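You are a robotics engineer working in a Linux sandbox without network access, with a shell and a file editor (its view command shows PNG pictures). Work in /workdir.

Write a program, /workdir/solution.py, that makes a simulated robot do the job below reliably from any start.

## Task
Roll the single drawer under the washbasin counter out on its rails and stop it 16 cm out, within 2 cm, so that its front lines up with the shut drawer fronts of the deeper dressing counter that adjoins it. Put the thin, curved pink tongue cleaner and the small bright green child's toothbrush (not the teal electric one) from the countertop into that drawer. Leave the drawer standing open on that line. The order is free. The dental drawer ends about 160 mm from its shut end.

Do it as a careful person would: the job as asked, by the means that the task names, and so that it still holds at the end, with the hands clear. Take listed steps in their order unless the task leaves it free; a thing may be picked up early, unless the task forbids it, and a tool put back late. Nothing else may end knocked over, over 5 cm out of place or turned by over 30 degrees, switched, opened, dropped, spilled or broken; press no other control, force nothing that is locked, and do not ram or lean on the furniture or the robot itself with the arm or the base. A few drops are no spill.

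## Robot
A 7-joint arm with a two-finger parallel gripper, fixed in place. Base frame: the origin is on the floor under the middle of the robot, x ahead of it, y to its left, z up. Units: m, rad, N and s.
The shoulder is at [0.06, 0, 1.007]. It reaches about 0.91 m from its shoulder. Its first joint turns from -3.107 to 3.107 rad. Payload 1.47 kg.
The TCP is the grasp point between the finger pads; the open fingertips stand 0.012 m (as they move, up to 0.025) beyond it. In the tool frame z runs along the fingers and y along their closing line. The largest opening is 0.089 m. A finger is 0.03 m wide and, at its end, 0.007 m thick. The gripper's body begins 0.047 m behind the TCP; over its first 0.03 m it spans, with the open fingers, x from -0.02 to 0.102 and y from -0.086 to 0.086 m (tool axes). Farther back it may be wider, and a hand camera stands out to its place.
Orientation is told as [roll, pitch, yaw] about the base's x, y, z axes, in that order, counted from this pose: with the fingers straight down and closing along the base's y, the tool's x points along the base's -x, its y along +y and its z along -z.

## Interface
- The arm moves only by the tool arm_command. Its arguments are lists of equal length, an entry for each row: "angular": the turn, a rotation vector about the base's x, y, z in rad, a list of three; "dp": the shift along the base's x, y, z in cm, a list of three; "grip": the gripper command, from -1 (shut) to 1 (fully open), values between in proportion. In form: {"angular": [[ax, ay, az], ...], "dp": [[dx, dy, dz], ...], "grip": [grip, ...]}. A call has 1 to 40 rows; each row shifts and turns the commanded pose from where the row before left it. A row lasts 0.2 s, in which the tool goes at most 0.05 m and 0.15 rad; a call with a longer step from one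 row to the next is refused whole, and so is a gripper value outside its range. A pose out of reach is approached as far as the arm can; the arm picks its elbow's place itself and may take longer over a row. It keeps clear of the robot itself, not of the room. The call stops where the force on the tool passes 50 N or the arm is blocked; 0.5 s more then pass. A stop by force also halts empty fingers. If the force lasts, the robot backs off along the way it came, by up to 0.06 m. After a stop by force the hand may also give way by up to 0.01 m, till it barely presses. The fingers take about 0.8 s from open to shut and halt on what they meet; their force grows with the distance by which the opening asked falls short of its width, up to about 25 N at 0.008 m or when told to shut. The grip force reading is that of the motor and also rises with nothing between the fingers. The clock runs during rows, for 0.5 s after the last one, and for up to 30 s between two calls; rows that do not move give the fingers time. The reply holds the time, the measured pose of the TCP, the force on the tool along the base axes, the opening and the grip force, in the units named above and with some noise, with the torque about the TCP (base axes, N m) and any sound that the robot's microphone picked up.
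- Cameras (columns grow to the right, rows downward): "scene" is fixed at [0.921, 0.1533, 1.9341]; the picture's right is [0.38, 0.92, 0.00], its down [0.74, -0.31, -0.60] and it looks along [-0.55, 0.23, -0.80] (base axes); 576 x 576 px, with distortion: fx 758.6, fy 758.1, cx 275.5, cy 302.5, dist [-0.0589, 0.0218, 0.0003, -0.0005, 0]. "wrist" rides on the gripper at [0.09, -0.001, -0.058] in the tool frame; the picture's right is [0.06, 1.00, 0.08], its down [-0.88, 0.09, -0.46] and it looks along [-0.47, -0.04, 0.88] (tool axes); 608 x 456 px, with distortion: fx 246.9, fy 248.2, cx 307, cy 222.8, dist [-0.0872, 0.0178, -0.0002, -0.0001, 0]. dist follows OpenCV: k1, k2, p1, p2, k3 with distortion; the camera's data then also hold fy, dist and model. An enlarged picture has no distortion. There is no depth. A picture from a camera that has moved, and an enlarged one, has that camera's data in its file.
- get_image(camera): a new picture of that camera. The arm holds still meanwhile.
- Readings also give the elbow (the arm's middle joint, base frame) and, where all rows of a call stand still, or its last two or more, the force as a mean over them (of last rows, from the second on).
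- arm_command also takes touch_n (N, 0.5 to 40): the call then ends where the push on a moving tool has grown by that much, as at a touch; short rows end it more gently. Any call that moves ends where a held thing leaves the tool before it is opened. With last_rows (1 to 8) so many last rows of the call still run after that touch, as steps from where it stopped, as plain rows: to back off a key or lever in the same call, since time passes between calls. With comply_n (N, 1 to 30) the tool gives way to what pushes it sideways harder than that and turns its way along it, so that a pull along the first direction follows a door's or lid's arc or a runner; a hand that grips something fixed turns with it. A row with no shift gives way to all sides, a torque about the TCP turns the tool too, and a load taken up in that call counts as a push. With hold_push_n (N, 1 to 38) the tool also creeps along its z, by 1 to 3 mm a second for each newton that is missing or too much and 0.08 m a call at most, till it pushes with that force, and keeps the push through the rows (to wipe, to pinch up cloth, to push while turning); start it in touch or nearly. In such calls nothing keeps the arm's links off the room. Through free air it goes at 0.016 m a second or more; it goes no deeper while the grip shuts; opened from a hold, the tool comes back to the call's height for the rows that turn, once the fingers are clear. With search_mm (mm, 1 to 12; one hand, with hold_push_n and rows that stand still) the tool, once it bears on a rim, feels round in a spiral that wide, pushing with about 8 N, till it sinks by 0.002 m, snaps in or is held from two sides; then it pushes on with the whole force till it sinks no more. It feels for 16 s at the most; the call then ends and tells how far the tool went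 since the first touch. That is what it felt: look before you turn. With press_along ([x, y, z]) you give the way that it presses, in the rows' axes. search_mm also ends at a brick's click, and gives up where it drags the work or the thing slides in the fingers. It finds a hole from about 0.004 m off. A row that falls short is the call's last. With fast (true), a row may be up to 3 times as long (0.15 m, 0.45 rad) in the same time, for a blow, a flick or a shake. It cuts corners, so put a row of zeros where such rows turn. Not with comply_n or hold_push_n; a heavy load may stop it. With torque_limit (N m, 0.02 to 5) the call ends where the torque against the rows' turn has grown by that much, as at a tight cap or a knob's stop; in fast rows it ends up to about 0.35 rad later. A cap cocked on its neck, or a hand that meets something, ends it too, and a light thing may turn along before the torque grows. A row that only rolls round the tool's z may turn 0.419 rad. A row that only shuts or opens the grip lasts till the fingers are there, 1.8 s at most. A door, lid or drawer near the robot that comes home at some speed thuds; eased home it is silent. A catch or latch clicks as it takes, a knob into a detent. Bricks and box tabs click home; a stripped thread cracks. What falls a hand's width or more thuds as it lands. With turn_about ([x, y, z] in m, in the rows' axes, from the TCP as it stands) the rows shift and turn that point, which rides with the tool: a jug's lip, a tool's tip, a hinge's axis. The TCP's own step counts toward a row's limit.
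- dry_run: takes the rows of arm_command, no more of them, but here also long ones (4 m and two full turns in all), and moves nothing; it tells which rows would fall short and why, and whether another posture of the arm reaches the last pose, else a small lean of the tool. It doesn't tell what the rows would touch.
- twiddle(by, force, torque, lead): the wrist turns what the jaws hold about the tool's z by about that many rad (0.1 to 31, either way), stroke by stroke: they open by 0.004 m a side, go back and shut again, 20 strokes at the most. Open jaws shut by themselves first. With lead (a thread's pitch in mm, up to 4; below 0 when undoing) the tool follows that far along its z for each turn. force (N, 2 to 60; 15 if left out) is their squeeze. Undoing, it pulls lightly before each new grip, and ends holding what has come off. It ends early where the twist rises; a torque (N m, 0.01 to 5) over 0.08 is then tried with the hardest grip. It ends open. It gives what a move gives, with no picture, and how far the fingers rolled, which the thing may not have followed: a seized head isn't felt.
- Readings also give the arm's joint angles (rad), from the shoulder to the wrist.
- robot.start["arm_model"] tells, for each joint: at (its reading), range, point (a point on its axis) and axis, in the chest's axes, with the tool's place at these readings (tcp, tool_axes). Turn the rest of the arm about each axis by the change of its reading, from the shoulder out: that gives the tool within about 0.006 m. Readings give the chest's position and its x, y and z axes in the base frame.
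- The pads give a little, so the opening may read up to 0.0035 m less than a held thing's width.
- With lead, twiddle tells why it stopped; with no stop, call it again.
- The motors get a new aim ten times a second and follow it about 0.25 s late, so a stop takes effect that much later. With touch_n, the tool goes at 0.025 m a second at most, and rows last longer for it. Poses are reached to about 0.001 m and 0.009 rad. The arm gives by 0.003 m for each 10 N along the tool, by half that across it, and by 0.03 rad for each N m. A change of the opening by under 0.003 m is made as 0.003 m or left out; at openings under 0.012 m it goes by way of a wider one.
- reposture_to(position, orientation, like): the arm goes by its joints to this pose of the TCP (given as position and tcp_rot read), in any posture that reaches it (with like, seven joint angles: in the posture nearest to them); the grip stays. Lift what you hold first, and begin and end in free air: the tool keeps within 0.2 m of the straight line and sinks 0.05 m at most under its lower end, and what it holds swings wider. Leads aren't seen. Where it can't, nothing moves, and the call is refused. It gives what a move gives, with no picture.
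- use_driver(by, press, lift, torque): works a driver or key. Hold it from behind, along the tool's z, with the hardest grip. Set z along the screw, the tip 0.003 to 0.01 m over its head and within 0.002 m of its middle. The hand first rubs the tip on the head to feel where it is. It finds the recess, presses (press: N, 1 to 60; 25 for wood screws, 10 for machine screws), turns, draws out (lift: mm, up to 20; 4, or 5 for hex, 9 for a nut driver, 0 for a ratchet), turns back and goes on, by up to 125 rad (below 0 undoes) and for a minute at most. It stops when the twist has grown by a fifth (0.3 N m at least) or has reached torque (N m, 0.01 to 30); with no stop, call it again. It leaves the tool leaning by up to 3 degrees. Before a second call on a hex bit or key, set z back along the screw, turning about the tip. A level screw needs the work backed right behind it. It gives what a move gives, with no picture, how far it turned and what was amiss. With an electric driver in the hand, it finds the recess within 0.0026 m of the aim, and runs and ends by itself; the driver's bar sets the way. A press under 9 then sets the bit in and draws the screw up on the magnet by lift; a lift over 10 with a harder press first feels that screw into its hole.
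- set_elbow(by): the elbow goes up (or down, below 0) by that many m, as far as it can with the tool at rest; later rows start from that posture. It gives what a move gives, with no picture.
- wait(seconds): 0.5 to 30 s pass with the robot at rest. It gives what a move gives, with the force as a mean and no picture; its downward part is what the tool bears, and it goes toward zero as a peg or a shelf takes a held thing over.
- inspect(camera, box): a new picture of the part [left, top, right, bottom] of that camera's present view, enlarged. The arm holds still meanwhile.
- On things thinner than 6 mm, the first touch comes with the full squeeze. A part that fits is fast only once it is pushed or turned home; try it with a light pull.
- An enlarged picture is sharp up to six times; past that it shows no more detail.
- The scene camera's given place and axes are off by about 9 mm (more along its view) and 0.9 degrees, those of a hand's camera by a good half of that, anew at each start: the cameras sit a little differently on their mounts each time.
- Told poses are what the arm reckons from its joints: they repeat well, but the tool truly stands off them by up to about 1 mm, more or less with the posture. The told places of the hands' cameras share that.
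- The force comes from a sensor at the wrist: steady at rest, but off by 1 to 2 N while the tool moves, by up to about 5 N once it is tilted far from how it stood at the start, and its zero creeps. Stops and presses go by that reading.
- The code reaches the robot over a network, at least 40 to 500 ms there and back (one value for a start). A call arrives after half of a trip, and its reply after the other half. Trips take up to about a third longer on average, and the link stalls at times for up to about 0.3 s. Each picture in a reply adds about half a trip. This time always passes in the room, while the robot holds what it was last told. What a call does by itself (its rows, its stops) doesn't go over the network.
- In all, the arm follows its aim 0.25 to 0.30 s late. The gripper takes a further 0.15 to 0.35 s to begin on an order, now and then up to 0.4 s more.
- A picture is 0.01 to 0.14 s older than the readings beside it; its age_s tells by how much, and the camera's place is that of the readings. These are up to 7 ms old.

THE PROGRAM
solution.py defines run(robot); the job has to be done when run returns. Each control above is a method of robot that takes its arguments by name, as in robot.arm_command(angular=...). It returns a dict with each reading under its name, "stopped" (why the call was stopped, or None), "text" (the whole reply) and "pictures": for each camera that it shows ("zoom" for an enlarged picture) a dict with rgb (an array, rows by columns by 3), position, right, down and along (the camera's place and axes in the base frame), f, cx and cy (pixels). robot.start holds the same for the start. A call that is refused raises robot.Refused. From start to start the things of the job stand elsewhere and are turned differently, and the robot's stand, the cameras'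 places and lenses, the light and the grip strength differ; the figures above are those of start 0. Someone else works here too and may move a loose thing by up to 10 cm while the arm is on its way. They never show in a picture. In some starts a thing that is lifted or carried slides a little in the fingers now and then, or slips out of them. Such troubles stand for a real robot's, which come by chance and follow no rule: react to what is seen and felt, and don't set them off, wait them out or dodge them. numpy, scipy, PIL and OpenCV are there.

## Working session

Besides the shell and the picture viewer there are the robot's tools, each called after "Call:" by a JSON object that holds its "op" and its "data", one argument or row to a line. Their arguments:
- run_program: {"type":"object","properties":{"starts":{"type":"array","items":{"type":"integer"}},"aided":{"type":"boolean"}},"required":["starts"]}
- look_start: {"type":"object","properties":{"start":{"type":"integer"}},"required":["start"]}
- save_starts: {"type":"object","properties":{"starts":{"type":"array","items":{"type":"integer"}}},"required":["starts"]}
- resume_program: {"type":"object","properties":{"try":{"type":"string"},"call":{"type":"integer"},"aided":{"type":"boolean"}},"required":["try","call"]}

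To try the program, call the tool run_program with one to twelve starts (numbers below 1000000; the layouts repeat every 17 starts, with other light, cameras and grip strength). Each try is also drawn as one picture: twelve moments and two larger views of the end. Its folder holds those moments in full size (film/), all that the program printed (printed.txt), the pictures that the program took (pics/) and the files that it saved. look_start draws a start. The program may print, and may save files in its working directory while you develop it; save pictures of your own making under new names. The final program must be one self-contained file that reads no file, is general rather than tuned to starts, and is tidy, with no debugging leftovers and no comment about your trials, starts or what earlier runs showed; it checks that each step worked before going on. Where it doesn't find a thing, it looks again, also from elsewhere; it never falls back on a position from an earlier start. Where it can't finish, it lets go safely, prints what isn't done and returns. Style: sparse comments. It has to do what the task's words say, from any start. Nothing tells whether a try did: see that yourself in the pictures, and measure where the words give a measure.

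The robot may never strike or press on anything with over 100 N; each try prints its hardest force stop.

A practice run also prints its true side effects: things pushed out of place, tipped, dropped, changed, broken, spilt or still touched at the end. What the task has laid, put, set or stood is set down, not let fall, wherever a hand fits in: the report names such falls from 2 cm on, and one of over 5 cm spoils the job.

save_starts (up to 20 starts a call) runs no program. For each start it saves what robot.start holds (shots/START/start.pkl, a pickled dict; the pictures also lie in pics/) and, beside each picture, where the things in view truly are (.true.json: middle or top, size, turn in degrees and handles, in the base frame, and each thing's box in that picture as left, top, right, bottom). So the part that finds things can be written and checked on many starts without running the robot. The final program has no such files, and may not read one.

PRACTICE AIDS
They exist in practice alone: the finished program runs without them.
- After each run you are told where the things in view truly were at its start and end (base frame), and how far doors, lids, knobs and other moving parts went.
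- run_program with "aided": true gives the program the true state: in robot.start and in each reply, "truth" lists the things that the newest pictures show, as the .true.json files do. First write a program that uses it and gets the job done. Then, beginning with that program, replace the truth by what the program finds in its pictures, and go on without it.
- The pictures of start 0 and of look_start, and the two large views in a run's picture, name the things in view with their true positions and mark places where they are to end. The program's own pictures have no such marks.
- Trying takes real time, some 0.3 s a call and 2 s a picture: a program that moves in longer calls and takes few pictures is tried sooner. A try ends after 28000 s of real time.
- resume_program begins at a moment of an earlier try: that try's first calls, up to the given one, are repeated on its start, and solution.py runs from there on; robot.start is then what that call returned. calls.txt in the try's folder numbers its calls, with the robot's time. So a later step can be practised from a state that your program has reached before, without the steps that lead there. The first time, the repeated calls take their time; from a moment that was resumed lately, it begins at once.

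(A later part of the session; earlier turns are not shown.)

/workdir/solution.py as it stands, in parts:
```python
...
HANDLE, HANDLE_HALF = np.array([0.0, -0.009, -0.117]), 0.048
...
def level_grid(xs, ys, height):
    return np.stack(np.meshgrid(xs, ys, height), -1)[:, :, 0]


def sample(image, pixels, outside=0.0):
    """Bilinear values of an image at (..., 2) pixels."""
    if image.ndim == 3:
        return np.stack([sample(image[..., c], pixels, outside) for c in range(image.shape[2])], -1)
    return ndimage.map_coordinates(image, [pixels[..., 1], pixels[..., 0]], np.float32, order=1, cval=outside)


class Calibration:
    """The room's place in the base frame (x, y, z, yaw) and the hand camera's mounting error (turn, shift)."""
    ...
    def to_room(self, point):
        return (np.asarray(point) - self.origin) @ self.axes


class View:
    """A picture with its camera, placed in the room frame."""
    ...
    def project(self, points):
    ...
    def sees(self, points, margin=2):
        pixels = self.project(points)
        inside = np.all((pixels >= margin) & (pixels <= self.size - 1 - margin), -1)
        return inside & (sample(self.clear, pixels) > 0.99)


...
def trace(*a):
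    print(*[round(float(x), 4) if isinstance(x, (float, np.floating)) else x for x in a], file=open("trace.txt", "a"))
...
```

```bash
cd /workdir && cat src/d_kin.py src/e_space.py src/g_moves.py dev/debug_part.py
```

```text
class Linkage:
    """The arm's joints, to foresee where its links will go. Works in the base frame."""

    def __init__(self, start):
        model = start["arm_model"]
        self.rest, self.limits = np.array(model["at"]), np.array(model["range"])
        self.points = np.vstack([model["point"], model["tcp"]]) + start["chest position"]
        self.hinges = unit(model["axis"])
        self.skews = np.array([np.cross(np.eye(3), hinge) for hinge in self.hinges])
        self.tool = Rotation.from_euler("xyz", start["tcp_rot"]).as_matrix() @ TOOL_DOWN

    def forward(self, angles):
        """The joints' points and the TCP, the joints' axes, and the tool's axes."""
        change = (angles - self.rest)[:, None, None]
        turns = np.eye(3) + np.sin(change) * self.skews + (1 - np.cos(change)) * self.skews @ self.skews
        points, hinges, axes = self.points.copy(), self.hinges.copy(), np.eye(3)
        for i in range(7):
            axes = axes @ turns[i]
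            hinges[i] = axes @ self.hinges[i]
            points[i + 1] = points[i] + axes @ (self.points[i + 1] - self.points[i])
        return points, hinges, axes @ self.tool

    @staticmethod
    def jacobian(points, hinges):
        return np.vstack([np.cross(hinges, points[7] - points[:7]).T, 0.3 * hinges.T])

    def step(self, angles, point, axes):
        """The least joint motion to a nearby tool pose, and how far that still misses."""
        free = np.ones(7, bool)
        for _ in range(8):
            points, hinges, tool = self.forward(angles)
            spin = axes @ tool.T
            error = np.r_[point - points[7], 0.15 * (spin - spin.T)[[2, 0, 1], [1, 2, 0]]]
            if np.linalg.norm(error) < 5e-4:
                break
            jacobian = self.jacobian(points, hinges) * free
            change = jacobian.T @ np.linalg.solve(jacobian @ jacobian.T + 1e-4 * np.eye(6), error)
            angles = np.clip(angles + np.clip(change, -0.3, 0.3), *self.limits.T)
            free &= np.all(angles != self.limits.T, 0)
        return angles, np.linalg.norm(error)

    @staticmethod
    def strain(postures):
        """How far each posture lies outside the range in which the arm is at ease."""
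        low, high = np.array([[-2.7, -1.0, -2.5, 0.8, -2.2, 0.45, -2.75], [2.7, 1.7, 2.5, 2.5, 2.2, 2.6, 2.75]])
        excess = np.maximum(np.maximum(low - postures, postures - high), 0) / 0.35
        return np.minimum(excess ** 2, 3 + 0.3 * excess).sum(-1)

    def elbow_rise(self, angles):
        """The postures and elbow heights on the way to the highest elbow, with the tool at rest."""
        points, hinges, tool = self.forward(angles)
        tcp, height = points[7], -np.inf
        while points[3, 2] > height + 0.002:
            height = points[3, 2]
            yield angles, height
            idle = np.linalg.svd(self.jacobian(points, hinges))[2][-1]
            rise = idle[:3] @ np.cross(hinges[:3], points[3] - points[:3])[:, 2]
            angles = self.step(angles + np.copysign(0.1, rise) * idle, tcp, tool)[0]
            if np.abs(self.limits - angles[:, None]).min() < 0.15:
                return
            points, hinges, _ = self.forward(angles)

    def links(self, angles):
        """Elbow, forearm and wrist as spheres (x, y, z, radius)."""
        points, hinges, _ = self.forward(angles)
        elbow, wrist, flange = points[3], points[5], points[6]
        along, across = hinges[4], hinges[5]
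        chain = np.array([elbow + 0.07 * hinges[3], elbow - 0.07 * hinges[3], wrist - 0.27 * along, wrist - 0.2 * along,
                          wrist - 0.13 * along, wrist - 0.06 * along - 0.055 * across, wrist - 0.07 * across,
                          wrist + 0.025 * across, flange - 0.097 * hinges[6], flange - 0.04 * hinges[6], wrist])
        chain = np.vstack([chain, (chain[1:] + chain[:-1]) / 2])
        return np.column_stack([chain, np.full(len(chain), 0.045)])

    def home_postures(self, direction):
        """A high pose towards a bearing, tool down, and postures that reach it with the elbow swung to either side."""
        pose = SHOULDER + 0.43 * heading(direction) + 0.15 * Z, tool_axes(-Z, heading(direction))
        postures = []
        for swing, pitch in ((0, 0), (0.9, 0.4), (-0.9, 0.4), (1.4, 0.9), (-1.4, 0.9)):
            angles = np.array([wrap(direction - swing), pitch, swing, 1.7, -pitch * np.sign(swing), 1.5, 0])
            for _ in range(3):
                angles, miss = self.step(angles, *pose)
            if miss < 1e-3:
                postures.append(angles)
        return pose, postures


def finger_reach(opening):
    return 0.025 - 2.6 * (opening - 0.018) ** 2


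def beads(a, b, radius):
    """A capsule as spheres (x, y, z, radius)."""
    a, b = np.array(a, float), np.array(b, float)
    n = 2 + int(np.linalg.norm(b - a) / radius)
    return np.column_stack([np.linspace(a, b, n), np.full(n, radius)])


def shell(low, high, step=0.013):
    """The surface of a box as spheres without radius."""
    grid = np.stack(np.meshgrid(*(np.linspace(a, b, 2 + int(abs(b - a) / step)) for a, b in zip(low, high))), -1)
    grid = grid[np.any(np.isclose(grid, low) | np.isclose(grid, high), -1)]
    return np.column_stack([grid, np.zeros(len(grid))])


def hand_shape(opening, camera_box):
    """The hand as spheres in the tool frame."""
    half, tip = opening / 2, finger_reach(opening)
    knuckle = np.array([0.0, 0.043 + 0.48 * opening - opening ** 2, -0.043 - 0.27 * opening])
    finger = np.vstack([shell((-0.015, half, tip - 0.009), (0.015, half + 0.007, tip), 0.008),
                        shell((-0.016, half, tip - 0.05), (0.016, half + 0.013, tip - 0.009)),
                        *(beads((x, half + 0.009, tip - 0.046), knuckle + x * X, 0.008) for x in (-0.008, 0.008)),
                        beads(knuckle, (0, 0.04, -0.09), 0.008)])
    body = shell((-0.038, -0.051, -0.155), (0.038, 0.051, -0.047))
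    body[:, 0] *= np.interp(body[:, 2], [-0.12, -0.047], [1.0, 0.56])
    return np.vstack([finger, finger * [1, -1, 1, 1], body,
                      shell((-0.058, -0.018, -0.125), (-0.034, 0.018, -0.085)),
                      beads((0, -0.044, -0.17), (0, 0.044, -0.17), 0.012),
                      beads((0, 0, -0.17), (0, 0, -0.25), 0.043),
                      beads(camera_box, (0.035, 0, -0.128), 0.008), [[*camera_box, 0.022]]])


def carried(shape, pose):
    return np.column_stack([pose[0] + shape[:, :3] @ pose[1].T, shape[:, 3]])


def least_gap(beyond, radii):
    """The least signed distance of spheres whose centres lie so far beyond a solid's faces, one row for each axis."""
    return (np.sqrt((np.maximum(beyond, 0) ** 2).sum(0)) + np.minimum(beyond.max(0), 0) - radii).min()


class Space:
    """What the arm must keep clear of: the furniture, its own stand, further boxes, and posts (x, y, radius, top)."""

    def __init__(self, calibration, drawer_out, boxes=(), posts=(), countertop=True):
        self.origin, self.axes = calibration.origin, calibration.axes
        rim = (BASIN_CENTRE[0] + BASIN_RADII[0] - 0.215, BASIN_CENTRE[1], 0.215, 0.01)
        self.posts = np.array([*posts, rim, (*calibration.to_room(POLE)[:2], 0.03, 2.0)])
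        front, surface = TRAY_FRONT - drawer_out, 0 if countertop else -0.03
        self.boxes = np.array([
            ((-1.1, 0, -COUNTER_THICK), (COUNTER_RIGHT, 0.6, surface)),
            ((-1.1, PANEL_BACK, -0.9), (COUNTER_RIGHT, 0.6, -0.04)),
            ((-1.1, HANDLE[1], -0.9), (-PANEL_HALF - 0.03, 0.6, -0.07)),
            ((COUNTER_RIGHT, DRESSING_FRONT, -0.9), (3, 0.6, surface)),
            ((COUNTER_RIGHT + 0.1, DRESSING_FRONT - 0.02, -0.9), (3, 0.6, -0.05)),
            *CLUTTER,
            ((-PANEL_HALF, PANEL_FRONT - drawer_out, PANEL_BOTTOM), (PANEL_HALF, PANEL_BACK - drawer_out, PANEL_TOP)),
            ((-TRAY_HALF, front - 0.02, TRAY_FLOOR), (TRAY_HALF, front, TRAY_TOP)),
            ((-TRAY_HALF - 0.014, front - 0.02, PANEL_BOTTOM), (-TRAY_HALF, 0.1, TRAY_TOP)),
            ((TRAY_HALF, front - 0.02, PANEL_BOTTOM), (TRAY_HALF + 0.014, 0.1, TRAY_TOP)),
            *boxes])

    def clearance(self, spheres, enough=0.04):
        centres, radii = spheres[:, :3].T.copy(), spheres[:, 3]
        low, high = (centres - radii).min(1) - enough, (centres + radii).max(1) + enough
        based = self.axes @ centres + self.origin[:, None]
        gaps = [enough, least_gap(np.maximum(STAND[0, :, None] - based, based - STAND[1, :, None]), radii)]
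        for box in self.boxes[np.all((self.boxes[:, 0] < high) & (self.boxes[:, 1] > low), 1)]:
            gaps.append(least_gap(np.maximum(box[0, :, None] - centres, centres - box[1, :, None]), radii))
        places, sizes = self.posts[:, :2], self.posts[:, 2:3]
        for x, y, radius, top in self.posts[np.all((places - sizes < high[:2]) & (places + sizes > low[:2]), 1)]:
            if top > low[2]:
                aside = np.hypot(centres[0] - x, centres[1] - y) - radius
                gaps.append(least_gap(np.array([aside, np.maximum(centres[2] - top, -0.03 - centres[2])]), radii))
        return min(gaps)

    def gap(self, shape, poses):
        """The least clearance of a tool-frame shape over the poses."""
        return self.clearance(np.vstack([carried(shape, pose) for pose in poses]))


def between(a, b, share):
    return a[0] + share * (b[0] - a[0]), turn(share * rotvec(b[1] @ a[1].T)) @ a[1]


def subdivided(path, step, spin):
    """The poses after the path's first, no farther apart than step and spin."""
    poses = []
    for a, b in zip(path, path[1:]):
        size = max(np.linalg.norm(b[0] - a[0]) / step, np.linalg.norm(rotvec(b[1] @ a[1].T)) / spin)
        n = max(1, int(np.ceil(size)))
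        poses += [between(a, b, (i + 1) / n) for i in range(n)]
    return poses


def shifted(pose, shift):
    return pose[0] + shift, pose[1]


def lean_and_twist(axes):
    """An orientation as a lean (rotation vector) away from straight down, and the camera side's bearing."""
    hinge = np.cross(-Z, axes[:, 2])
    lean = unit(hinge) * np.arctan2(np.linalg.norm(hinge), -axes[2, 2])
    return lean, bearing(turn(-lean) @ axes[:, 0])


def leaning(lean, twist):
    return turn(lean) @ tool_axes(-Z, heading(twist))


def winding_path(start, goal, spin, stops=(), turning=()):
    """A path through the stops that turns by spin about the vertical, with the given shares done at the stops."""
    (lean, twist), (end_lean, _) = lean_and_twist(start[1]), lean_and_twist(goal[1])
    points, shares, path = [start[0], *stops, goal[0]], [0, *turning, 1], []
    for i in range(len(points) - 1):
        n = 2 + int(abs(spin) * (shares[i + 1] - shares[i]))
        for point, share in zip(np.linspace(*points[i:i + 2], n)[1:], np.linspace(*shares[i:i + 2], n)[1:]):
            path.append((point, leaning(lean + share * (end_lean - lean), twist + share * spin)))
    return path


def clear_paths(start, goal, spin, space, shape, margin):
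    """Paths on which the shape keeps its margin, the short and low ones first."""
    a, b = start[0], goal[0]
    across = np.cross(Z, unit((b - a) * [1, 1, 0]))
    detours = [[a + first * Z, b + last * Z] for first, last in product((0.0, 0.05, 0.11, 0.17), repeat=2)
               if min(a[2] + first, b[2] + last) < max(a[2], b[2]) + 0.001]
    for rise, aside in product((0.0, 0.03, 0.07, 0.12, 0.18, 0.26), (0.0, 0.06, -0.06, 0.13, -0.13)):
        level = max(a[2], b[2]) + rise
        over_a, over_b = np.r_[a[:2], level], np.r_[b[:2], level]
        detours.append([over_a, (over_a + over_b) / 2 + aside * across, over_b])
    options = []
    for stops in detours:
        gone = np.cumsum(np.linalg.norm(np.diff([a, *stops, b], axis=0), axis=1) + 1e-6)
        if max(stop[2] for stop in stops) < max(a[2], b[2], 0.42) + 0.001:
            late_or_early = [[0, 0.5, 1], [0, 0, 1], [0, 1, 1]] if len(stops) == 3 else [[0, 1]]
            options += [(round(gone[-1], 4), stops, turning) for turning in (gone[:-1] / gone[-1], *late_or_early)]
    first, last = space.gap(shape, [start]), space.gap(shape, [goal])
    for _, stops, turning in sorted(options, key=lambda option: option[0]):
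        path = winding_path(start, goal, spin, stops, turning)
        poses = subdivided([start] + path, 0.02, 0.12)
        gone = np.arange(1, len(poses) + 1)
        needed = np.minimum(margin, np.minimum(first + 0.001 * gone, last + 0.001 * gone[::-1]) - 0.004)
        if all(space.gap(shape, [poses[i]]) >= needed[i] for i in np.argsort(gone % 4, kind="stable")):
            yield path


def viewpoints(arm, space, eye, target, side=None):
    """Poses that put the hand camera near eye, looking at target; side turns the hand from pointing outward."""
    eye, (place, facing) = np.array(eye, float), arm.camera
    outward, shape, options = arm.outward(eye), arm.shape(FULL_OPENING), []
    side = np.clip(-arm.angles[6], -1.5, 1.5) if side is None else side
    for (pull, rise), roll in product(((0, 0), (0.04, 0), (-0.04, 0.03), (0, 0.07), (0.08, 0.03), (0.14, 0), (0.03, 0.15)),
                                      (0, 0.5, -0.5, 1.1, -1.1, 2.0, -2.0)):
        at = eye - pull * heading(outward) + rise * Z
        look = tool_axes(target - at, heading(outward + side + roll))
        axes = np.column_stack([look[:, 1], -look[:, 0], look[:, 2]]) @ facing.T
        pose = at - axes @ place, axes
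        if space.gap(shape, [pose]) > 0.025:
            options.append((8 * abs(pull) + 8 * rise + 0.4 * abs(roll), [pose]))
    return options


def handle_pose(out, tilt, slant, side):
    axes = turn(X * tilt) @ turn(Y * slant) @ tool_axes(-Z, side * X)
    return HANDLE - out * Y - (0.009 + 0.006 * abs(slant)) * axes[:, 2], axes


def handle_pulls(shape, space_at, start, end):
    """Ways to pull the drawer by its handle to end, or at least till its front can be taken.

    Each is standoff, hold, off the catch, rolled, withdrawn.
    """
    options, tilt = [], np.radians(50)
    for out, last, slant, side in product((end, 0.125), np.radians([50, 43, 36]),
                                          np.radians([0, 15, -15, 30, -30, 42, -42]), (1, -1)):
        hold, rolled = handle_pose(start, tilt, slant, side), handle_pose(out, last, slant, side)
        standoff, withdrawn = shifted(hold, -0.06 * hold[1][:, 2]), shifted(rolled, -0.03 * rolled[1][:, 2])
        gap = min(space_at(start).gap(shape, [standoff, hold]), space_at(out).gap(shape, [rolled, withdrawn]))
        if gap > 0.002:
            loose = shifted(hold, min(start - 0.05, 0) * Y)
            cost = 4 * (end - out) + abs(slant) + 0.5 * (tilt - last) - 60 * gap
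            options.append((cost, [standoff, hold, loose, rolled, withdrawn, shifted(withdrawn, 0.15 * Z)]))
    return options


def front_shifts(shape, space_at, start, end):
    """Ways to roll the open drawer by the top of its front panel: standoff, hold, rolled, withdrawn."""
    options = []
    for x, tilt, slant, side in product((0, -0.08, 0.08, -0.15), np.radians([0, 8]), np.radians([0, 20, -20]), (1, -1)):
        axes = turn(X * tilt) @ turn(Y * slant) @ tool_axes(-Z, side * X)
        hold = np.array([x, (PANEL_FRONT + PANEL_BACK) / 2 - start, PANEL_TOP - 0.008]) - 0.013 * axes[:, 2], axes
        rolled = shifted(hold, (start - end) * Y)
        poses = [shifted(hold, 0.06 * Z), hold, rolled, shifted(rolled, 0.06 * Z)]
        gap = min(space_at(start).gap(shape, poses[:2]), space_at(end).gap(shape, poses[2:]))
        if gap > 0.004:
            options.append((2 * abs(x) + 3 * tilt + abs(slant) - 60 * gap, poses))
    return options


def side_grasps(shape, space, thing):
    """Ways to take a standing thing, with the camera towards its foot: standoff, hold, lifted."""
    options = []
    for way, tilt in product(map(heading, np.radians(np.arange(0, 360, 12))), np.radians([38, 46, 55])):
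        axes = tool_axes(way * np.sin(tilt) - Z * np.cos(tilt), -way)
        hold = thing.grip - 0.011 * axes[:, 2], axes
        standoff, lifted = shifted(hold, 0.03 * Z - 0.055 * way), shifted(hold, LIFT * Z)
        gap = space.gap(shape, [standoff, between(standoff, hold, 0.5), hold, lifted])
        if gap > 0.005:
            options.append((-80 * min(gap, 0.025) - tilt, [standoff, hold, lifted]))
    return options


def top_grasps(shape, space, thing):
    """Ways to take a lying thing, the fingertips on the countertop: standoff, hold, lifted."""
    options = []
    for rank, (grip, along) in enumerate(thing.grips):
        steepest = np.arcsin((grip[2] - 0.0025) / 0.02)
        rolls = [roll for roll in np.radians([0, 4, -4, 12, -12, 21, -21]) if abs(roll) < steepest]
        for side, pitch, roll in product((1, -1), np.radians([0, 12, -12, 25, -25, 38, -31, 48]), rolls):
            axes = turn(along * roll) @ tool_axes(-Z, side * along) @ turn(Y * pitch)
            corners = carried(shape, (0 * Z, axes))[:, :3]
            lowest = corners[corners[:, 2] < corners[:, 2].min() + 0.002]
            tips = finger_reach(0) * axes[:, 2]
            tips += along * ((lowest.mean(0) - tips) @ along)
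            hold = np.r_[(grip - tips)[:2], -lowest[:, 2].min()], axes
            standoff = shifted(hold, 0.03 * (Z - axes[:, 2]))
            gap = space.gap(shape, [standoff, between(standoff, hold, 0.5), hold])
            if gap > 0.004:
                cost = 0.3 * rank + 2 * abs(pitch) + 1.2 * abs(roll) / steepest - 100 * min(gap, 0.015)
                options.append((cost, [standoff, hold, shifted(hold, LIFT * Z)]))
        if sum(cost < 0.3 * rank - 0.8 for cost, _ in options) > 6:
            break
    return options


def berths(shape, load, axis, dip, space, slots):
    """Ways down into the drawer that lay a load (spheres and axis, tool frame) along its front.

    The slots map places (x) for the load's middle to their costs.
    """
    across = unit(Y - axis * axis[1])
    own = np.column_stack([axis, across, np.cross(axis, across)])
    own[:, 1:] *= np.sign(own[2, 2])
    whole, sideways, options = np.vstack([shape, load]), np.arange(-0.1, -0.03, 0.003), []
    for way, lean in product((1, -1), np.radians([0, 7, 14])):
        along = way * X * np.cos(dip) + Z * np.sin(dip)
        down = unit(along * along[2] - Z)
        axes = turn(X * lean) @ np.column_stack([along, np.cross(down, along), down]) @ own.T
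        spheres = carried(whole, (0 * Z, axes))
        ends, lowest = spheres[len(shape):, 0], (spheres[:, 2] - spheres[:, 3]).min()
        for slot, cost in slots.items():
            bottom = np.array([slot - (ends.min() + ends.max()) / 2, 0, TRAY_FLOOR + 0.004 - lowest]), axes
            path, gap, y = [], 1.0, -0.06
            for height in np.arange(0, 0.2, 0.0245):
                trials = sideways[np.abs(sideways - y) < (0.01 if path else 0.03)]
                gaps = np.minimum([space.gap(whole, [shifted(bottom, (0, t, height))]) for t in trials], 0.016)
                best = np.argmax(gaps - 0.05 * np.abs(trials - y))
                y, gap = trials[best], min(gap, gaps[best])
                path.insert(0, shifted(bottom, (0, y, height)))
            if gap > 0.004:
                options.append((cost + lean - 100 * gap, path))
    return options


import pickle as _pickle
np.set_printoptions(precision=4, suppress=True, linewidth=250, legacy="1.25")
_count = [0]
_truth = {}
def trace(*a):
    print(*[round(float(x), 4) if isinstance(x, (float, np.floating)) else x for x in a], file=open("trace.txt", "a"))
def keep(reply):
    _truth.update({t['name']: t for t in reply.get('truth', [])})
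    return reply
def snap(arm):
    arm.look()
def record(arm, view, picture):
    _count[0] += 1
    trace("picture", _count[0])
    _pickle.dump(dict(picture=picture, clear=view.clear > .5, cal=arm.calibration.values.copy(), truth=dict(_truth), reading={k: v for k, v in arm.reading.items() if k != "pictures"}), open("v%02d.pkl" % _count[0], "wb"))
def compare(job, what, value=None):
    c = job.arm.calibration
    if what == "things":
        trace("things", [(k.name[:5], t.grip.round(3), t.axis.round(2)) for k, t in job.things.items()], np.round([p for p in job.posts if p[3] > .04], 3).tolist(), len(job.posts))
        if _truth: trace("  true", [(k[:5], c.to_room(_truth[k]['centre']).round(3)) for k in ('child toothbrush', 'tongue cleaner', 'rinsing cup', 'electric toothbrush') if k in _truth])
    else:
        d = _truth.get('dental drawer')
        trace(what, value, "cal", (c.values * 1e3).round(1), *(("true", d['now'], "handle err mm", ((c.to_room(d['handles'][0]) - HANDLE + d['now'] * Y) * 1e3).round(1)) if d else ()))
```

```bash
cd /workdir && ls runs | tail -12; grep -n -B14 -A8 "SETBACK the fingers missed" runs/021_start37/trace.txt | cut -c1-220
```

```text
020_start109
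020_start110
020_start111
020_start113
020_start115
020_start118
021_start36
021_start37
021_start39
021_start40
021_start41
021_start44
38-dry 3 every row is in reach
39-approach 0.0 49 3
40-move t=37 [-0.066 -0.061  0.223] off 1.1 q [ 1.12 -0.32  0.09  2.35 -0.56  0.88  2.27] F [-0. -0. -0.] 0.0887  
41-move t=38 [-0.071 -0.068  0.241] off 1.1 q [ 1.16 -0.42  0.05  2.42 -0.59  0.82  2.32] F [ 0.  0. -0.] 0.0887  
42-picture 7
43-stripe 0.008 0.186
44-bar 0.006 0.067
45-drawer 0.067 cal [ 355.   440.2  792.6 6204.7   -2.     0.1    3.5    2.3   -6.2   -5.6] true 0.0 handle err mm [ 0.7 -0.2 -1.6]
46-move t=40 [-0.071 -0.067  0.24 ] off 0.4 q [ 1.16 -0.42  0.05  2.42 -0.59  0.82  2.32] F [-0.  0. -0.] 0.0221  
47-dry 10 every row is in reach
48-approach 0.7818 80 5
49-move t=48 [ 0.037 -0.124 -0.076] off 1.7 q [ 0.97  0.81 -0.64  2.09  1.47  1.45  2.29] F [-0. -0.  0.] 0.0221  
50-move t=52 [ 0.006 -0.084 -0.109] off 1.4 q [ 1.02  0.86 -0.54  2.08  1.58  1.37  2.28] F [ 0. -0.  1.] 0.0221  
51-move t=53 [ 0.006 -0.084 -0.109] off 0.2 q [ 1.02  0.86 -0.55  2.08  1.58  1.37  2.28] F [-0. -0.  0.] 0.0  
52:SETBACK the fingers missed the drawer's handle
53-picture 8
54-move t=55 [ 0.006 -0.084 -0.109] off 0.0 q [ 1.02  0.86 -0.55  2.08  1.58  1.37  2.28] F [ 0. -0.  0.] 0.016  
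55-dry 1 every row is in reach
56-move t=58 [ 0.019 -0.126 -0.096] off 0.9 q [ 0.98  0.83 -0.61  2.13  1.5   1.43  2.24] F [ 0. -0.  0.] 0.016  
57-move t=60 [ 0.019 -0.126 -0.096] off 0.2 q [ 0.98  0.83 -0.61  2.12  1.5   1.43  2.24] F [-0. -0.  0.] 0.0887  
58-dry 5 every row is in reach
59-approach 0.3241 49 5
60-move t=67 [-0.054 -0.056  0.151] off 2.6 q [ 1.64 -0.14 -0.4   2.35 -0.78  0.89  1.91] F [ 0. -0.  0.] 0.0887  
```

```bash
cd /workdir && sed -n 60,70p runs/021_start37/trace.txt | cut -c1-200; cat dev/mont.py dev/crop.py; python dev/mont.py my/a.png 2 456 runs/021_start37/v07.pkl runs/021_start37/v09.pkl
```

```text
move t=67 [-0.054 -0.056  0.151] off 2.6 q [ 1.64 -0.14 -0.4   2.35 -0.78  0.89  1.91] F [ 0. -0.  0.] 0.0887  
picture 9
stripe 0.0065 0.0835
bar 0.0033 -0.0025
drawer -0.0025 cal [ 355.1  440.2  792.5 6204.7   -2.     0.2    3.3    2.2   -6.3   -5.6] true 0.0 handle err mm [ 0.6 -0.2 -1.5]
move t=70 [-0.054 -0.057  0.151] off 0.5 q [ 1.64 -0.14 -0.4   2.35 -0.78  0.89  1.91] F [ 0. -0.  0.] 0.0224  
dry 10 every row is in reach
approach 0.726 68 5
move t=74 [-0.018 -0.056  0.059] off 1.6 q [ 1.51  0.04 -0.55  2.48  0.34  0.33  1.94] F [0. 0. 0.] 0.0224  
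move t=78 [ 0.028 -0.057 -0.054] off 1.5 q [ 0.98  0.65 -0.44  2.06  1.37  1.14  2.22] F [ 0. -0.  0.] 0.0224  
move t=80 [ 0.037 -0.057 -0.077] off 1.0 q [ 0.86  0.78 -0.39  1.98  1.45  1.27  2.41] F [-0. -1.  1.] 0.0224  
import sys,pickle,cv2,numpy as np
# mont.py out cols height files...
out,cols,H=sys.argv[1],int(sys.argv[2]),int(sys.argv[3])
ims=[]
for f in sys.argv[4:]:
    if f.endswith('pkl'):
        P=pickle.load(open(f,'rb')); im=P.get('picture',P)['rgb'][...,::-1].copy()
    else: im=cv2.imread(f)
    ims.append(cv2.resize(im,(round(im.shape[1]*H/im.shape[0]),H),interpolation=cv2.INTER_AREA if H<im.shape[0] else cv2.INTER_CUBIC))
rows=[np.hstack(ims[i:i+cols]) for i in range(0,len(ims),cols)]
W=max(r.shape[1] for r in rows)
cv2.imwrite(out,np.vstack([np.pad(r,((0,0),(0,W-r.shape[1]),(0,0))) for r in rows]))
import sys,pickle,cv2,numpy as np
# crop.py out cols x0 y0 x1 y1 scale run:pic...
out,cols=sys.argv[1],int(sys.argv[2]);x0,y0,x1,y1=map(int,sys.argv[3:7]);s=float(sys.argv[7]);ims=[]
for a in sys.argv[8:]:
    r,ks=a.split(':')
    for k in ks.split(','):
        P=pickle.load(open(f'/workdir/runs/{r}/v{int(k):02d}.pkl','rb'));im=cv2.resize(P['picture']['rgb'][y0:y1,x0:x1,::-1],None,fx=s,fy=s,interpolation=cv2.INTER_CUBIC)
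        cv2.putText(im,f"{r[9:]}:{k} t={P['reading']['time']:.0f}",(3,14),0,.5,(255,0,0),1);ims.append(im)
ims+=[ims[0]*0]*(-len(ims)%cols)
cv2.imwrite(out,np.vstack([np.hstack(ims[i:i+cols]) for i in range(0,len(ims),cols)]))
```

View /workdir/my/a.png

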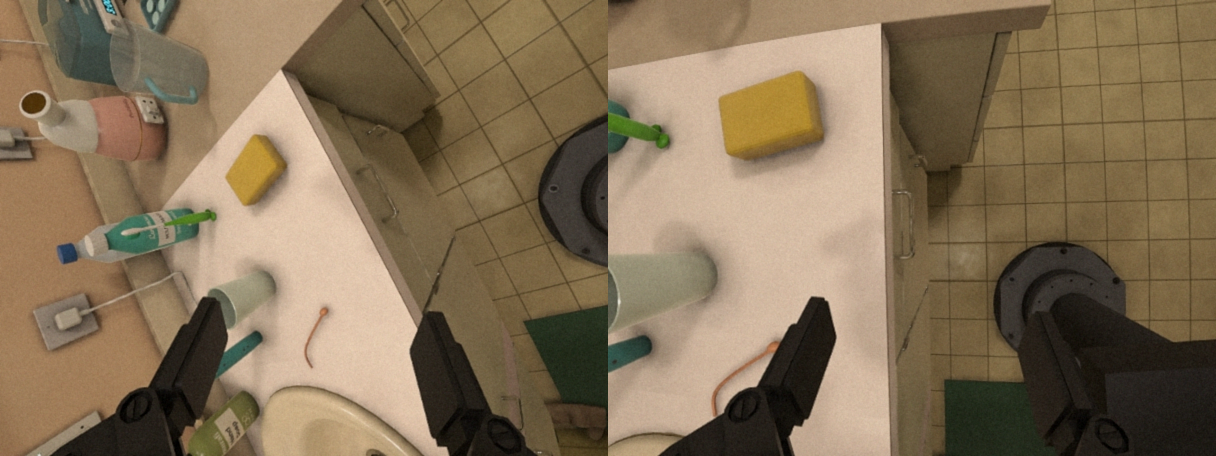

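```bash
cd /workdir && cat > dev/t_bar.py <<'EOF'
import sys,glob,pickle,re,numpy as np,os
sys.path.insert(0,'/workdir'); os.chdir('/tmp')
import solution as S
from scipy import ndimage
rows=[]
for tr in sorted(glob.glob('/workdir/runs/*/trace.txt')):
    L=open(tr).read().split('\n')
    for i,l in enumerate(L):
        if l.startswith('bar '):
            k=[int(x.split()[1]) for x in L[:i] if x.startswith('picture ')]
            if not k: continue
            f=os.path.dirname(tr)+'/v%02d.pkl'%k[-1]
            if not os.path.exists(f): continue
            P=pickle.load(open(f,'rb')); v=S.View(P['picture'],S.Calibration(P['cal'])); v.clear=P['clear'].astype(np.float32)
            xs=np.arange(-0.195,0.2,0.005); outs=np.arange(-0.012,0.07,0.0005)
            grid=S.level_grid(xs,S.HANDLE[1]-outs,S.HANDLE[2])
            light=np.where(v.sees(grid),S.sample(v.logs.mean(-1),v.project(grid)),np.nan)
            busy=np.abs(np.nan_to_num(np.gradient(light,axis=0)))
            mid=np.percentile(busy[:,np.abs(xs)<S.HANDLE_HALF-0.01],40,axis=1)
            g=lambda a: ndimage.gaussian_filter1d(a,7,mode='constant')
            old=g(mid-np.median(busy,axis=1))
            beside=np.max([np.median(busy[:,np.abs(xs-s*0.095)<0.03],axis=1) for s in (-1,1)],0)
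            new=g(mid-beside)
            far=outs>0.016
            print(f[14:], 'old %.4f at %.3f (rival %.4f)  new %.4f at %.3f (rival %.4f)'%(old.max(),outs[old.argmax()],old[far].max(),new.max(),outs[new.argmax()],new[far].max()))
EOF
python dev/t_bar.py
```

```text
011_start0/v06.pkl old 0.0047 at 0.001 (rival 0.0010)  new 0.0050 at 0.001 (rival 0.0002)
011_start13/v06.pkl old 0.0138 at 0.001 (rival 0.0046)  new 0.0140 at 0.001 (rival 0.0036)
011_start5/v06.pkl old 0.0210 at 0.001 (rival 0.0007)  new 0.0212 at 0.001 (rival -0.0002)
012_start1/v06.pkl old 0.0028 at 0.003 (rival 0.0007)  new 0.0021 at 0.000 (rival 0.0001)
012_start11/v06.pkl old 0.0041 at 0.001 (rival 0.0010)  new 0.0043 at -0.000 (rival 0.0006)
012_start12/v06.pkl old 0.0127 at -0.001 (rival 0.0020)  new 0.0133 at -0.001 (rival -0.0000)
012_start3/v06.pkl old 0.0021 at 0.002 (rival 0.0007)  new 0.0021 at -0.000 (rival 0.0006)
012_start30/v06.pkl old 0.0149 at 0.003 (rival 0.0019)  new 0.0153 at 0.003 (rival 0.0006)
012_start33/v06.pkl old 0.0071 at 0.002 (rival 0.0012)  new 0.0069 at 0.001 (rival 0.0004)
013_start18/v06.pkl old 0.0086 at 0.001 (rival 0.0015)  new 0.0093 at 0.001 (rival 0.0004)
013_start19/v06.pkl old 0.0054 at 0.002 (rival 0.0014)  new 0.0057 at 0.001 (rival -0.0003)
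013_start21/v06.pkl old 0.0043 at 0.003 (rival 0.0018)  new 0.0047 at 0.002 (rival 0.0001)
013_start23/v06.pkl old 0.0042 at 0.001 (rival 0.0024)  new 0.0043 at 0.000 (rival 0.0002)
013_start24/v06.pkl old 0.0051 at 0.001 (rival 0.0018)  new 0.0051 at 0.001 (rival 0.0003)
013_start25/v06.pkl old 0.0101 at -0.001 (rival 0.0012)  new 0.0105 at -0.001 (rival 0.0005)
013_start26/v06.pkl old 0.0072 at -0.001 (rival 0.0012)  new 0.0079 at -0.001 (rival 0.0002)
013_start27/v06.pkl old 0.0060 at 0.001 (rival 0.0007)  new 0.0060 at 0.000 (rival 0.0003)
015_start18/v06.pkl old 0.0084 at 0.001 (rival 0.0011)  new 0.0089 at 0.001 (rival 0.0003)
015_start20/v06.pkl old 0.0048 at 0.001 (rival 0.0011)  new 0.0050 at 0.000 (rival 0.0004)
015_start22/v06.pkl old 0.0228 at 0.002 (rival 0.0014)  new 0.0226 at 0.002 (rival 0.0000)
015_start24/v06.pkl old 0.0063 at 0.002 (rival 0.0019)  new 0.0062 at 0.001 (rival 0.0005)
015_start28/v06.pkl old 0.0075 at 0.002 (rival 0.0011)  new 0.0078 at 0.001 (rival 0.0002)
015_start29/v06.pkl old 0.0073 at -0.001 (rival 0.0070)  new 0.0069 at -0.001 (rival 0.0029)
015_start31/v06.pkl old 0.0088 at -0.000 (rival 0.0022)  new 0.0085 at -0.001 (rival 0.0001)
015_start32/v06.pkl old 0.0080 at 0.002 (rival 0.0014)  new 0.0086 at 0.001 (rival 0.0001)
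015_start34/v06.pkl old 0.0072 at 0.001 (rival 0.0020)  new 0.0074 at 0.000 (rival -0.0003)
015_start35/v06.pkl old 0.0051 at 0.001 (rival 0.0010)  new 0.0052 at 0.000 (rival 0.0003)
020_start103/v06.pkl old 0.0092 at 0.002 (rival 0.0010)  new 0.0093 at 0.001 (rival 0.0002)
020_start106/v06.pkl old 0.0116 at 0.001 (rival 0.0022)  new 0.0120 at 0.000 (rival 0.0008)
020_start109/v06.pkl old 0.0091 at 0.000 (rival 0.0013)  new 0.0090 at -0.000 (rival 0.0001)
020_start110/v06.pkl old 0.0100 at 0.000 (rival 0.0010)  new 0.0098 at 0.000 (rival -0.0001)
020_start111/v06.pkl old 0.0115 at 0.000 (rival 0.0011)  new 0.0119 at -0.000 (rival 0.0004)
020_start113/v06.pkl old 0.0065 at 0.001 (rival 0.0011)  new 0.0066 at 0.000 (rival 0.0005)
020_start115/v06.pkl old 0.0133 at 0.003 (rival 0.0009)  new 0.0132 at 0.003 (rival 0.0007)
020_start118/v06.pkl old 0.0119 at 0.002 (rival 0.0015)  new 0.0119 at 0.001 (rival 0.0010)
021_start36/v06.pkl old 0.0061 at 0.001 (rival 0.0008)  new 0.0059 at 0.000 (rival 0.0002)
021_start37/v06.pkl old 0.0020 at 0.001 (rival 0.0006)  new 0.0018 at -0.001 (rival -0.0004)
021_start37/v07.pkl old 0.0060 at 0.067 (rival 0.0060)  new 0.0062 at 0.067 (rival 0.0062)
021_start37/v09.pkl old 0.0033 at -0.002 (rival 0.0013)  new 0.0041 at -0.002 (rival 0.0002)
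021_start39/v06.pkl old 0.0173 at 0.003 (rival 0.0008)  new 0.0176 at 0.002 (rival 0.0003)
021_start40/v06.pkl old 0.0069 at -0.000 (rival 0.0014)  new 0.0072 at -0.000 (rival 0.0003)
021_start41/v06.pkl old 0.0061 at 0.001 (rival 0.0025)  new 0.0057 at 0.001 (rival -0.0004)
021_start44/v06.pkl old 0.0064 at 0.000 (rival 0.0014)  new 0.0067 at -0.001 (rival 0.0001)
```

```bash
cd /workdir && cat runs/021_start36/printed.txt; grep -n "things\|true \[\|SETBACK\|aim\|picture\|berth" runs/021_start36/trace.txt | cut -c1-200 | head -50; cat dev/stress.py
```

```text
Setback: the child's toothbrush is no longer where it was seen.
Setback: TEST drop.
Setback: the tongue cleaner is no longer where it was seen.
Done: both things lie in the drawer, 16.0 cm out.
1:picture 1
8:picture 2
12:picture 3
16:picture 4
21:picture 5
24:things [('child', array([0.113, 0.223, 0.11 ]), array([0., 0., 1.])), ('tongu', array([-0.165,  0.161,  0.004]), array([-0.28,  0.96,  0.  ]))] [[-0.076, 0.276, 0.038, 0.106], [0.135, 0.374, 0.039,
25:  true [('child', array([0.114, 0.224, 0.082])), ('tongu', array([-0.184,  0.178,  0.005])), ('rinsi', array([-0.076,  0.276,  0.05 ])), ('elect', array([-0.145,  0.318,  0.072]))]
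29:picture 6
48:picture 7
54:picture 8
58:picture 9
62:picture 10
64:things [('child', array([0.113, 0.222, 0.11 ]), array([0., 0., 1.])), ('tongu', array([-0.164,  0.161,  0.004]), array([-0.27,  0.96,  0.  ]))] [[-0.074, 0.274, 0.038, 0.106], [0.138, 0.374, 0.039,
65:  true [('child', array([0.115, 0.224, 0.082])), ('tongu', array([-0.183,  0.176,  0.005])), ('rinsi', array([-0.076,  0.274,  0.05 ])), ('elect', array([-0.145,  0.317,  0.072]))]
71:picture 11
72:aim 0.2816 0.266 0.012 0.016
73:SETBACK the child's toothbrush is no longer where it was seen
74:picture 12
79:picture 13
83:picture 14
87:picture 15
89:things [('child', array([0.113, 0.222, 0.11 ]), array([0., 0., 1.])), ('tongu', array([-0.164,  0.161,  0.004]), array([-0.27,  0.96,  0.  ]))] [[-0.074, 0.274, 0.038, 0.106], [0.137, 0.372, 0.039,
90:  true [('child', array([0.115, 0.224, 0.082])), ('tongu', array([-0.183,  0.176,  0.005])), ('rinsi', array([-0.076,  0.274,  0.05 ])), ('elect', array([-0.145,  0.317,  0.072]))]
95:picture 16
96:aim 0.7102 0.7102 0.0 -0.008
98:picture 17
105:SETBACK TEST drop
106:picture 18
111:picture 19
115:picture 20
119:picture 21
121:things [('child', array([0.25 , 0.266, 0.01 ]), array([0.95, 0.3 , 0.  ])), ('tongu', array([-0.165,  0.161,  0.004]), array([-0.27,  0.96,  0.  ]))] [[-0.074, 0.274, 0.038, 0.106], [0.138, 0.374,
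122:  true [('child', array([0.224, 0.259, 0.01 ])), ('tongu', array([-0.183,  0.176,  0.005])), ('rinsi', array([-0.076,  0.274,  0.05 ])), ('elect', array([-0.145,  0.317,  0.072]))]
127:picture 22
128:aim 0.7006 0.7006 -0.001 0.0
131:picture 23
134:picture 24
138:berth gap 0.009
141:picture 25
143:picture 26
150:picture 27
156:picture 28
160:picture 29
164:picture 30
166:things [('tongu', array([-0.165,  0.161,  0.004]), array([-0.28,  0.96,  0.  ]))] [[-0.074, 0.274, 0.038, 0.106], [0.137, 0.374, 0.039, 0.195], [-0.145, 0.319, 0.018, 0.15], [-0.145, 0.319, 0.012,
167:  true [('child', array([-0.073, -0.068, -0.149])), ('tongu', array([-0.183,  0.176,  0.005])), ('rinsi', array([-0.076,  0.274,  0.05 ])), ('elect', array([-0.145,  0.316,  0.072]))]
173:picture 31
174:aim 0.5905 0.1972 0.002 -0.04
175:SETBACK the tongue cleaner is no longer where it was seen
176:picture 32

_lay,_pick,_done=Job.lay,Job.pick,set()
def _rng(s): return np.random.default_rng(int(abs(s.arm.calibration.values[0])*1e6)+len(_done))
def lay2(s,kind,load):
    if kind.colour=='green' and 'drop' not in _done:
        _done.add('drop');a=s.arm;p,R=a.pose;w=heading(_rng(s).uniform(0,7))
        a.send([(p-0.005*Z,turn(0.13*w)@R)]);a.grip(0.05);a.send([shifted(a.pose,-0.05*a.pose[1][:,2])]);a.send([a.pose]*8)
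        raise Setback("TEST drop")
    return _lay(s,kind,load)
def pick2(s,kind,trusted):
    if kind.colour not in _done:
        _done.add(kind.colour);t=s.things[kind];r=_rng(s);d=heading(r.uniform(0,7))*r.uniform(.015,.03 if kind.colour=='green' else .07)
        trace("TEST shift",d)
        s.things[kind]=Thing([(g+d,a) for g,a in t.grips],t.shape+np.r_[d,0],t.coloured)
    return _pick(s,kind,trusted)
Job.lay,Job.pick=lay2,pick2
```

```bash
cd /workdir && python - <<'EOF'
import pickle,numpy as np,sys,os
sys.path.insert(0,'/workdir');os.chdir('/tmp')
import solution as S
for k in range(15,30):
    P=pickle.load(open(f'/workdir/runs/021_start36/v{k:02d}.pkl','rb'));c=S.Calibration(P['cal'])
    print(k,round(P['reading']['time']),c.to_room(P['reading']['position']).round(3),[(n[:12],c.to_room(t['centre']).round(3)) for n,t in P['truth'].items() if 'sponge' in n or 'child' in n])
EOF
sed -n 121,142p runs/021_start36/trace.txt | cut -c1-330; python dev/mont.py my/a.png 3 300 runs/021_start36/v{19,20,21,22,24,28}.pkl
```

```text
15 112 [0.042 0.134 0.344] [('child toothb', array([0.115, 0.224, 0.082])), ('sponge', array([0.116, 0.117, 0.015]))]
16 124 [0.055 0.195 0.145] [('child toothb', array([0.115, 0.224, 0.082])), ('sponge', array([0.116, 0.117, 0.015]))]
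17 128 [0.106 0.218 0.116] [('child toothb', array([0.115, 0.224, 0.082])), ('sponge', array([0.116, 0.117, 0.015]))]
18 139 [0.066 0.204 0.164] [('child toothb', array([0.224, 0.259, 0.01 ])), ('sponge', array([0.116, 0.117, 0.015]))]
19 146 [-0.171  0.109  0.345] [('child toothb', array([0.224, 0.259, 0.01 ])), ('sponge', array([0.116, 0.117, 0.015]))]
20 150 [-0.09   0.159  0.332] [('child toothb', array([0.224, 0.259, 0.01 ])), ('sponge', array([0.116, 0.117, 0.015]))]
21 154 [0.042 0.135 0.343] [('child toothb', array([0.224, 0.259, 0.01 ])), ('sponge', array([0.116, 0.117, 0.015]))]
22 162 [0.173 0.242 0.082] [('child toothb', array([0.224, 0.259, 0.01 ])), ('sponge', array([0.116, 0.117, 0.015]))]
23 169 [0.19  0.248 0.027] [('child toothb', array([0.224, 0.259, 0.01 ])), ('sponge', array([0.116, 0.117, 0.015]))]
24 174 [0.191 0.248 0.052] [('child toothb', array([0.224, 0.259, 0.034])), ('sponge', array([0.116, 0.117, 0.015]))]
25 196 [-0.106 -0.06  -0.116] [('child toothb', array([-0.074, -0.06 , -0.14 ])), ('sponge', array([0.044, 0.021, 0.015]))]
26 198 [-0.106 -0.06  -0.116] [('child toothb', array([-0.073, -0.063, -0.149])), ('sponge', array([0.044, 0.021, 0.015]))]
27 208 [-0.034 -0.015  0.17 ] [('child toothb', array([-0.073, -0.068, -0.149])), ('sponge', array([0.044, 0.021, 0.015]))]
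28 213 [0.042 0.134 0.343] [('child toothb', array([-0.073, -0.068, -0.149])), ('sponge', array([0.044, 0.021, 0.015]))]
29 217 [-0.089  0.161  0.333] [('child toothb', array([-0.073, -0.068, -0.149])), ('sponge', array([0.044, 0.021, 0.015]))]
things [('child', array([0.25 , 0.266, 0.01 ]), array([0.95, 0.3 , 0.  ])), ('tongu', array([-0.165,  0.161,  0.004]), array([-0.27,  0.96,  0.  ]))] [[-0.074, 0.274, 0.038, 0.106], [0.138, 0.374, 0.039, 0.195], [-0.145, 0.32, 0.018, 0.15], [-0.145, 0.32, 0.012, 0.23]] 49
  true [('child', array([0.224, 0.259, 0.01 ])), ('tongu', array([-0.183,  0.176,  0.005])), ('rinsi', array([-0.076,  0.274,  0.05 ])), ('elect', array([-0.145,  0.317,  0.072]))]
move t=158 [0.042 0.135 0.343] off 0.3 q [-0.42  0.45  0.73  1.18 -0.4   1.3   1.02] F [-0.  0.  0.] 0.0405  
dry 5 every row is in reach
approach 0.5678 85 3
move t=162 [0.173 0.242 0.082] off 1.1 q [-0.08  1.08  0.36  0.89 -0.99  0.82  1.14] F [-1.  0.  1.] 0.0405  
picture 22
aim 0.7006 0.7006 -0.001 0.0
move t=166 [0.19  0.248 0.04 ] off 0.9 q [-0.05  1.25  0.34  0.7  -0.96  0.8   1.09] F [-1.  0.  1.] 0.0405  
move t=169 [0.19  0.248 0.027] off 12.0 q [-0.04  1.29  0.34  0.66 -0.95  0.81  1.08] F [-1. -0.  2.] 0.0405 stopped in row 13: the force on the tool changed by as much as was asked; the commanded pose now lies on the row's line, as far along as the tool got 
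picture 23
move t=172 [0.19  0.248 0.028] off 1.5 q [-0.04  1.29  0.33  0.66 -0.96  0.81  1.08] F [-2.  1.  2.] 0.016  
move t=174 [0.191 0.248 0.052] off 1.2 q [-0.04  1.25  0.34  0.66 -0.94  0.84  1.06] F [-1.  1.  0.] 0.016  
picture 24
dry 11 every row is in reach
approach 0.2498 11 3
move t=182 [-0.106 -0.08   0.075] off 1.5 q [-0.13 -0.24  0.31  2.69 -0.74  0.54  1.67] F [-1.  0.  1.] 0.016  
berth gap 0.009
move t=189 [-0.106 -0.07  -0.071] off 1.1 q [-0.22  0.34  0.35  2.52 -1.58  0.52  2.48] F [-1.  0.  1.] 0.016  
move t=196 [-0.106 -0.06  -0.116] off 19.5 q [-0.18  0.52  0.33  2.42 -1.71  0.57  2.61] F [-1.  0.  1.] 0.016 stopped in row 35: the force on the tool changed by as much as was asked; the commanded pose now lies on the row's line, as far along as the tool got 
picture 25
move t=198 [-0.106 -0.06  -0.116] off 0.1 q [-0.18  0.52  0.33  2.42 -1.71  0.57  2.61] F [-1.  0.  1.] 0.026  
```

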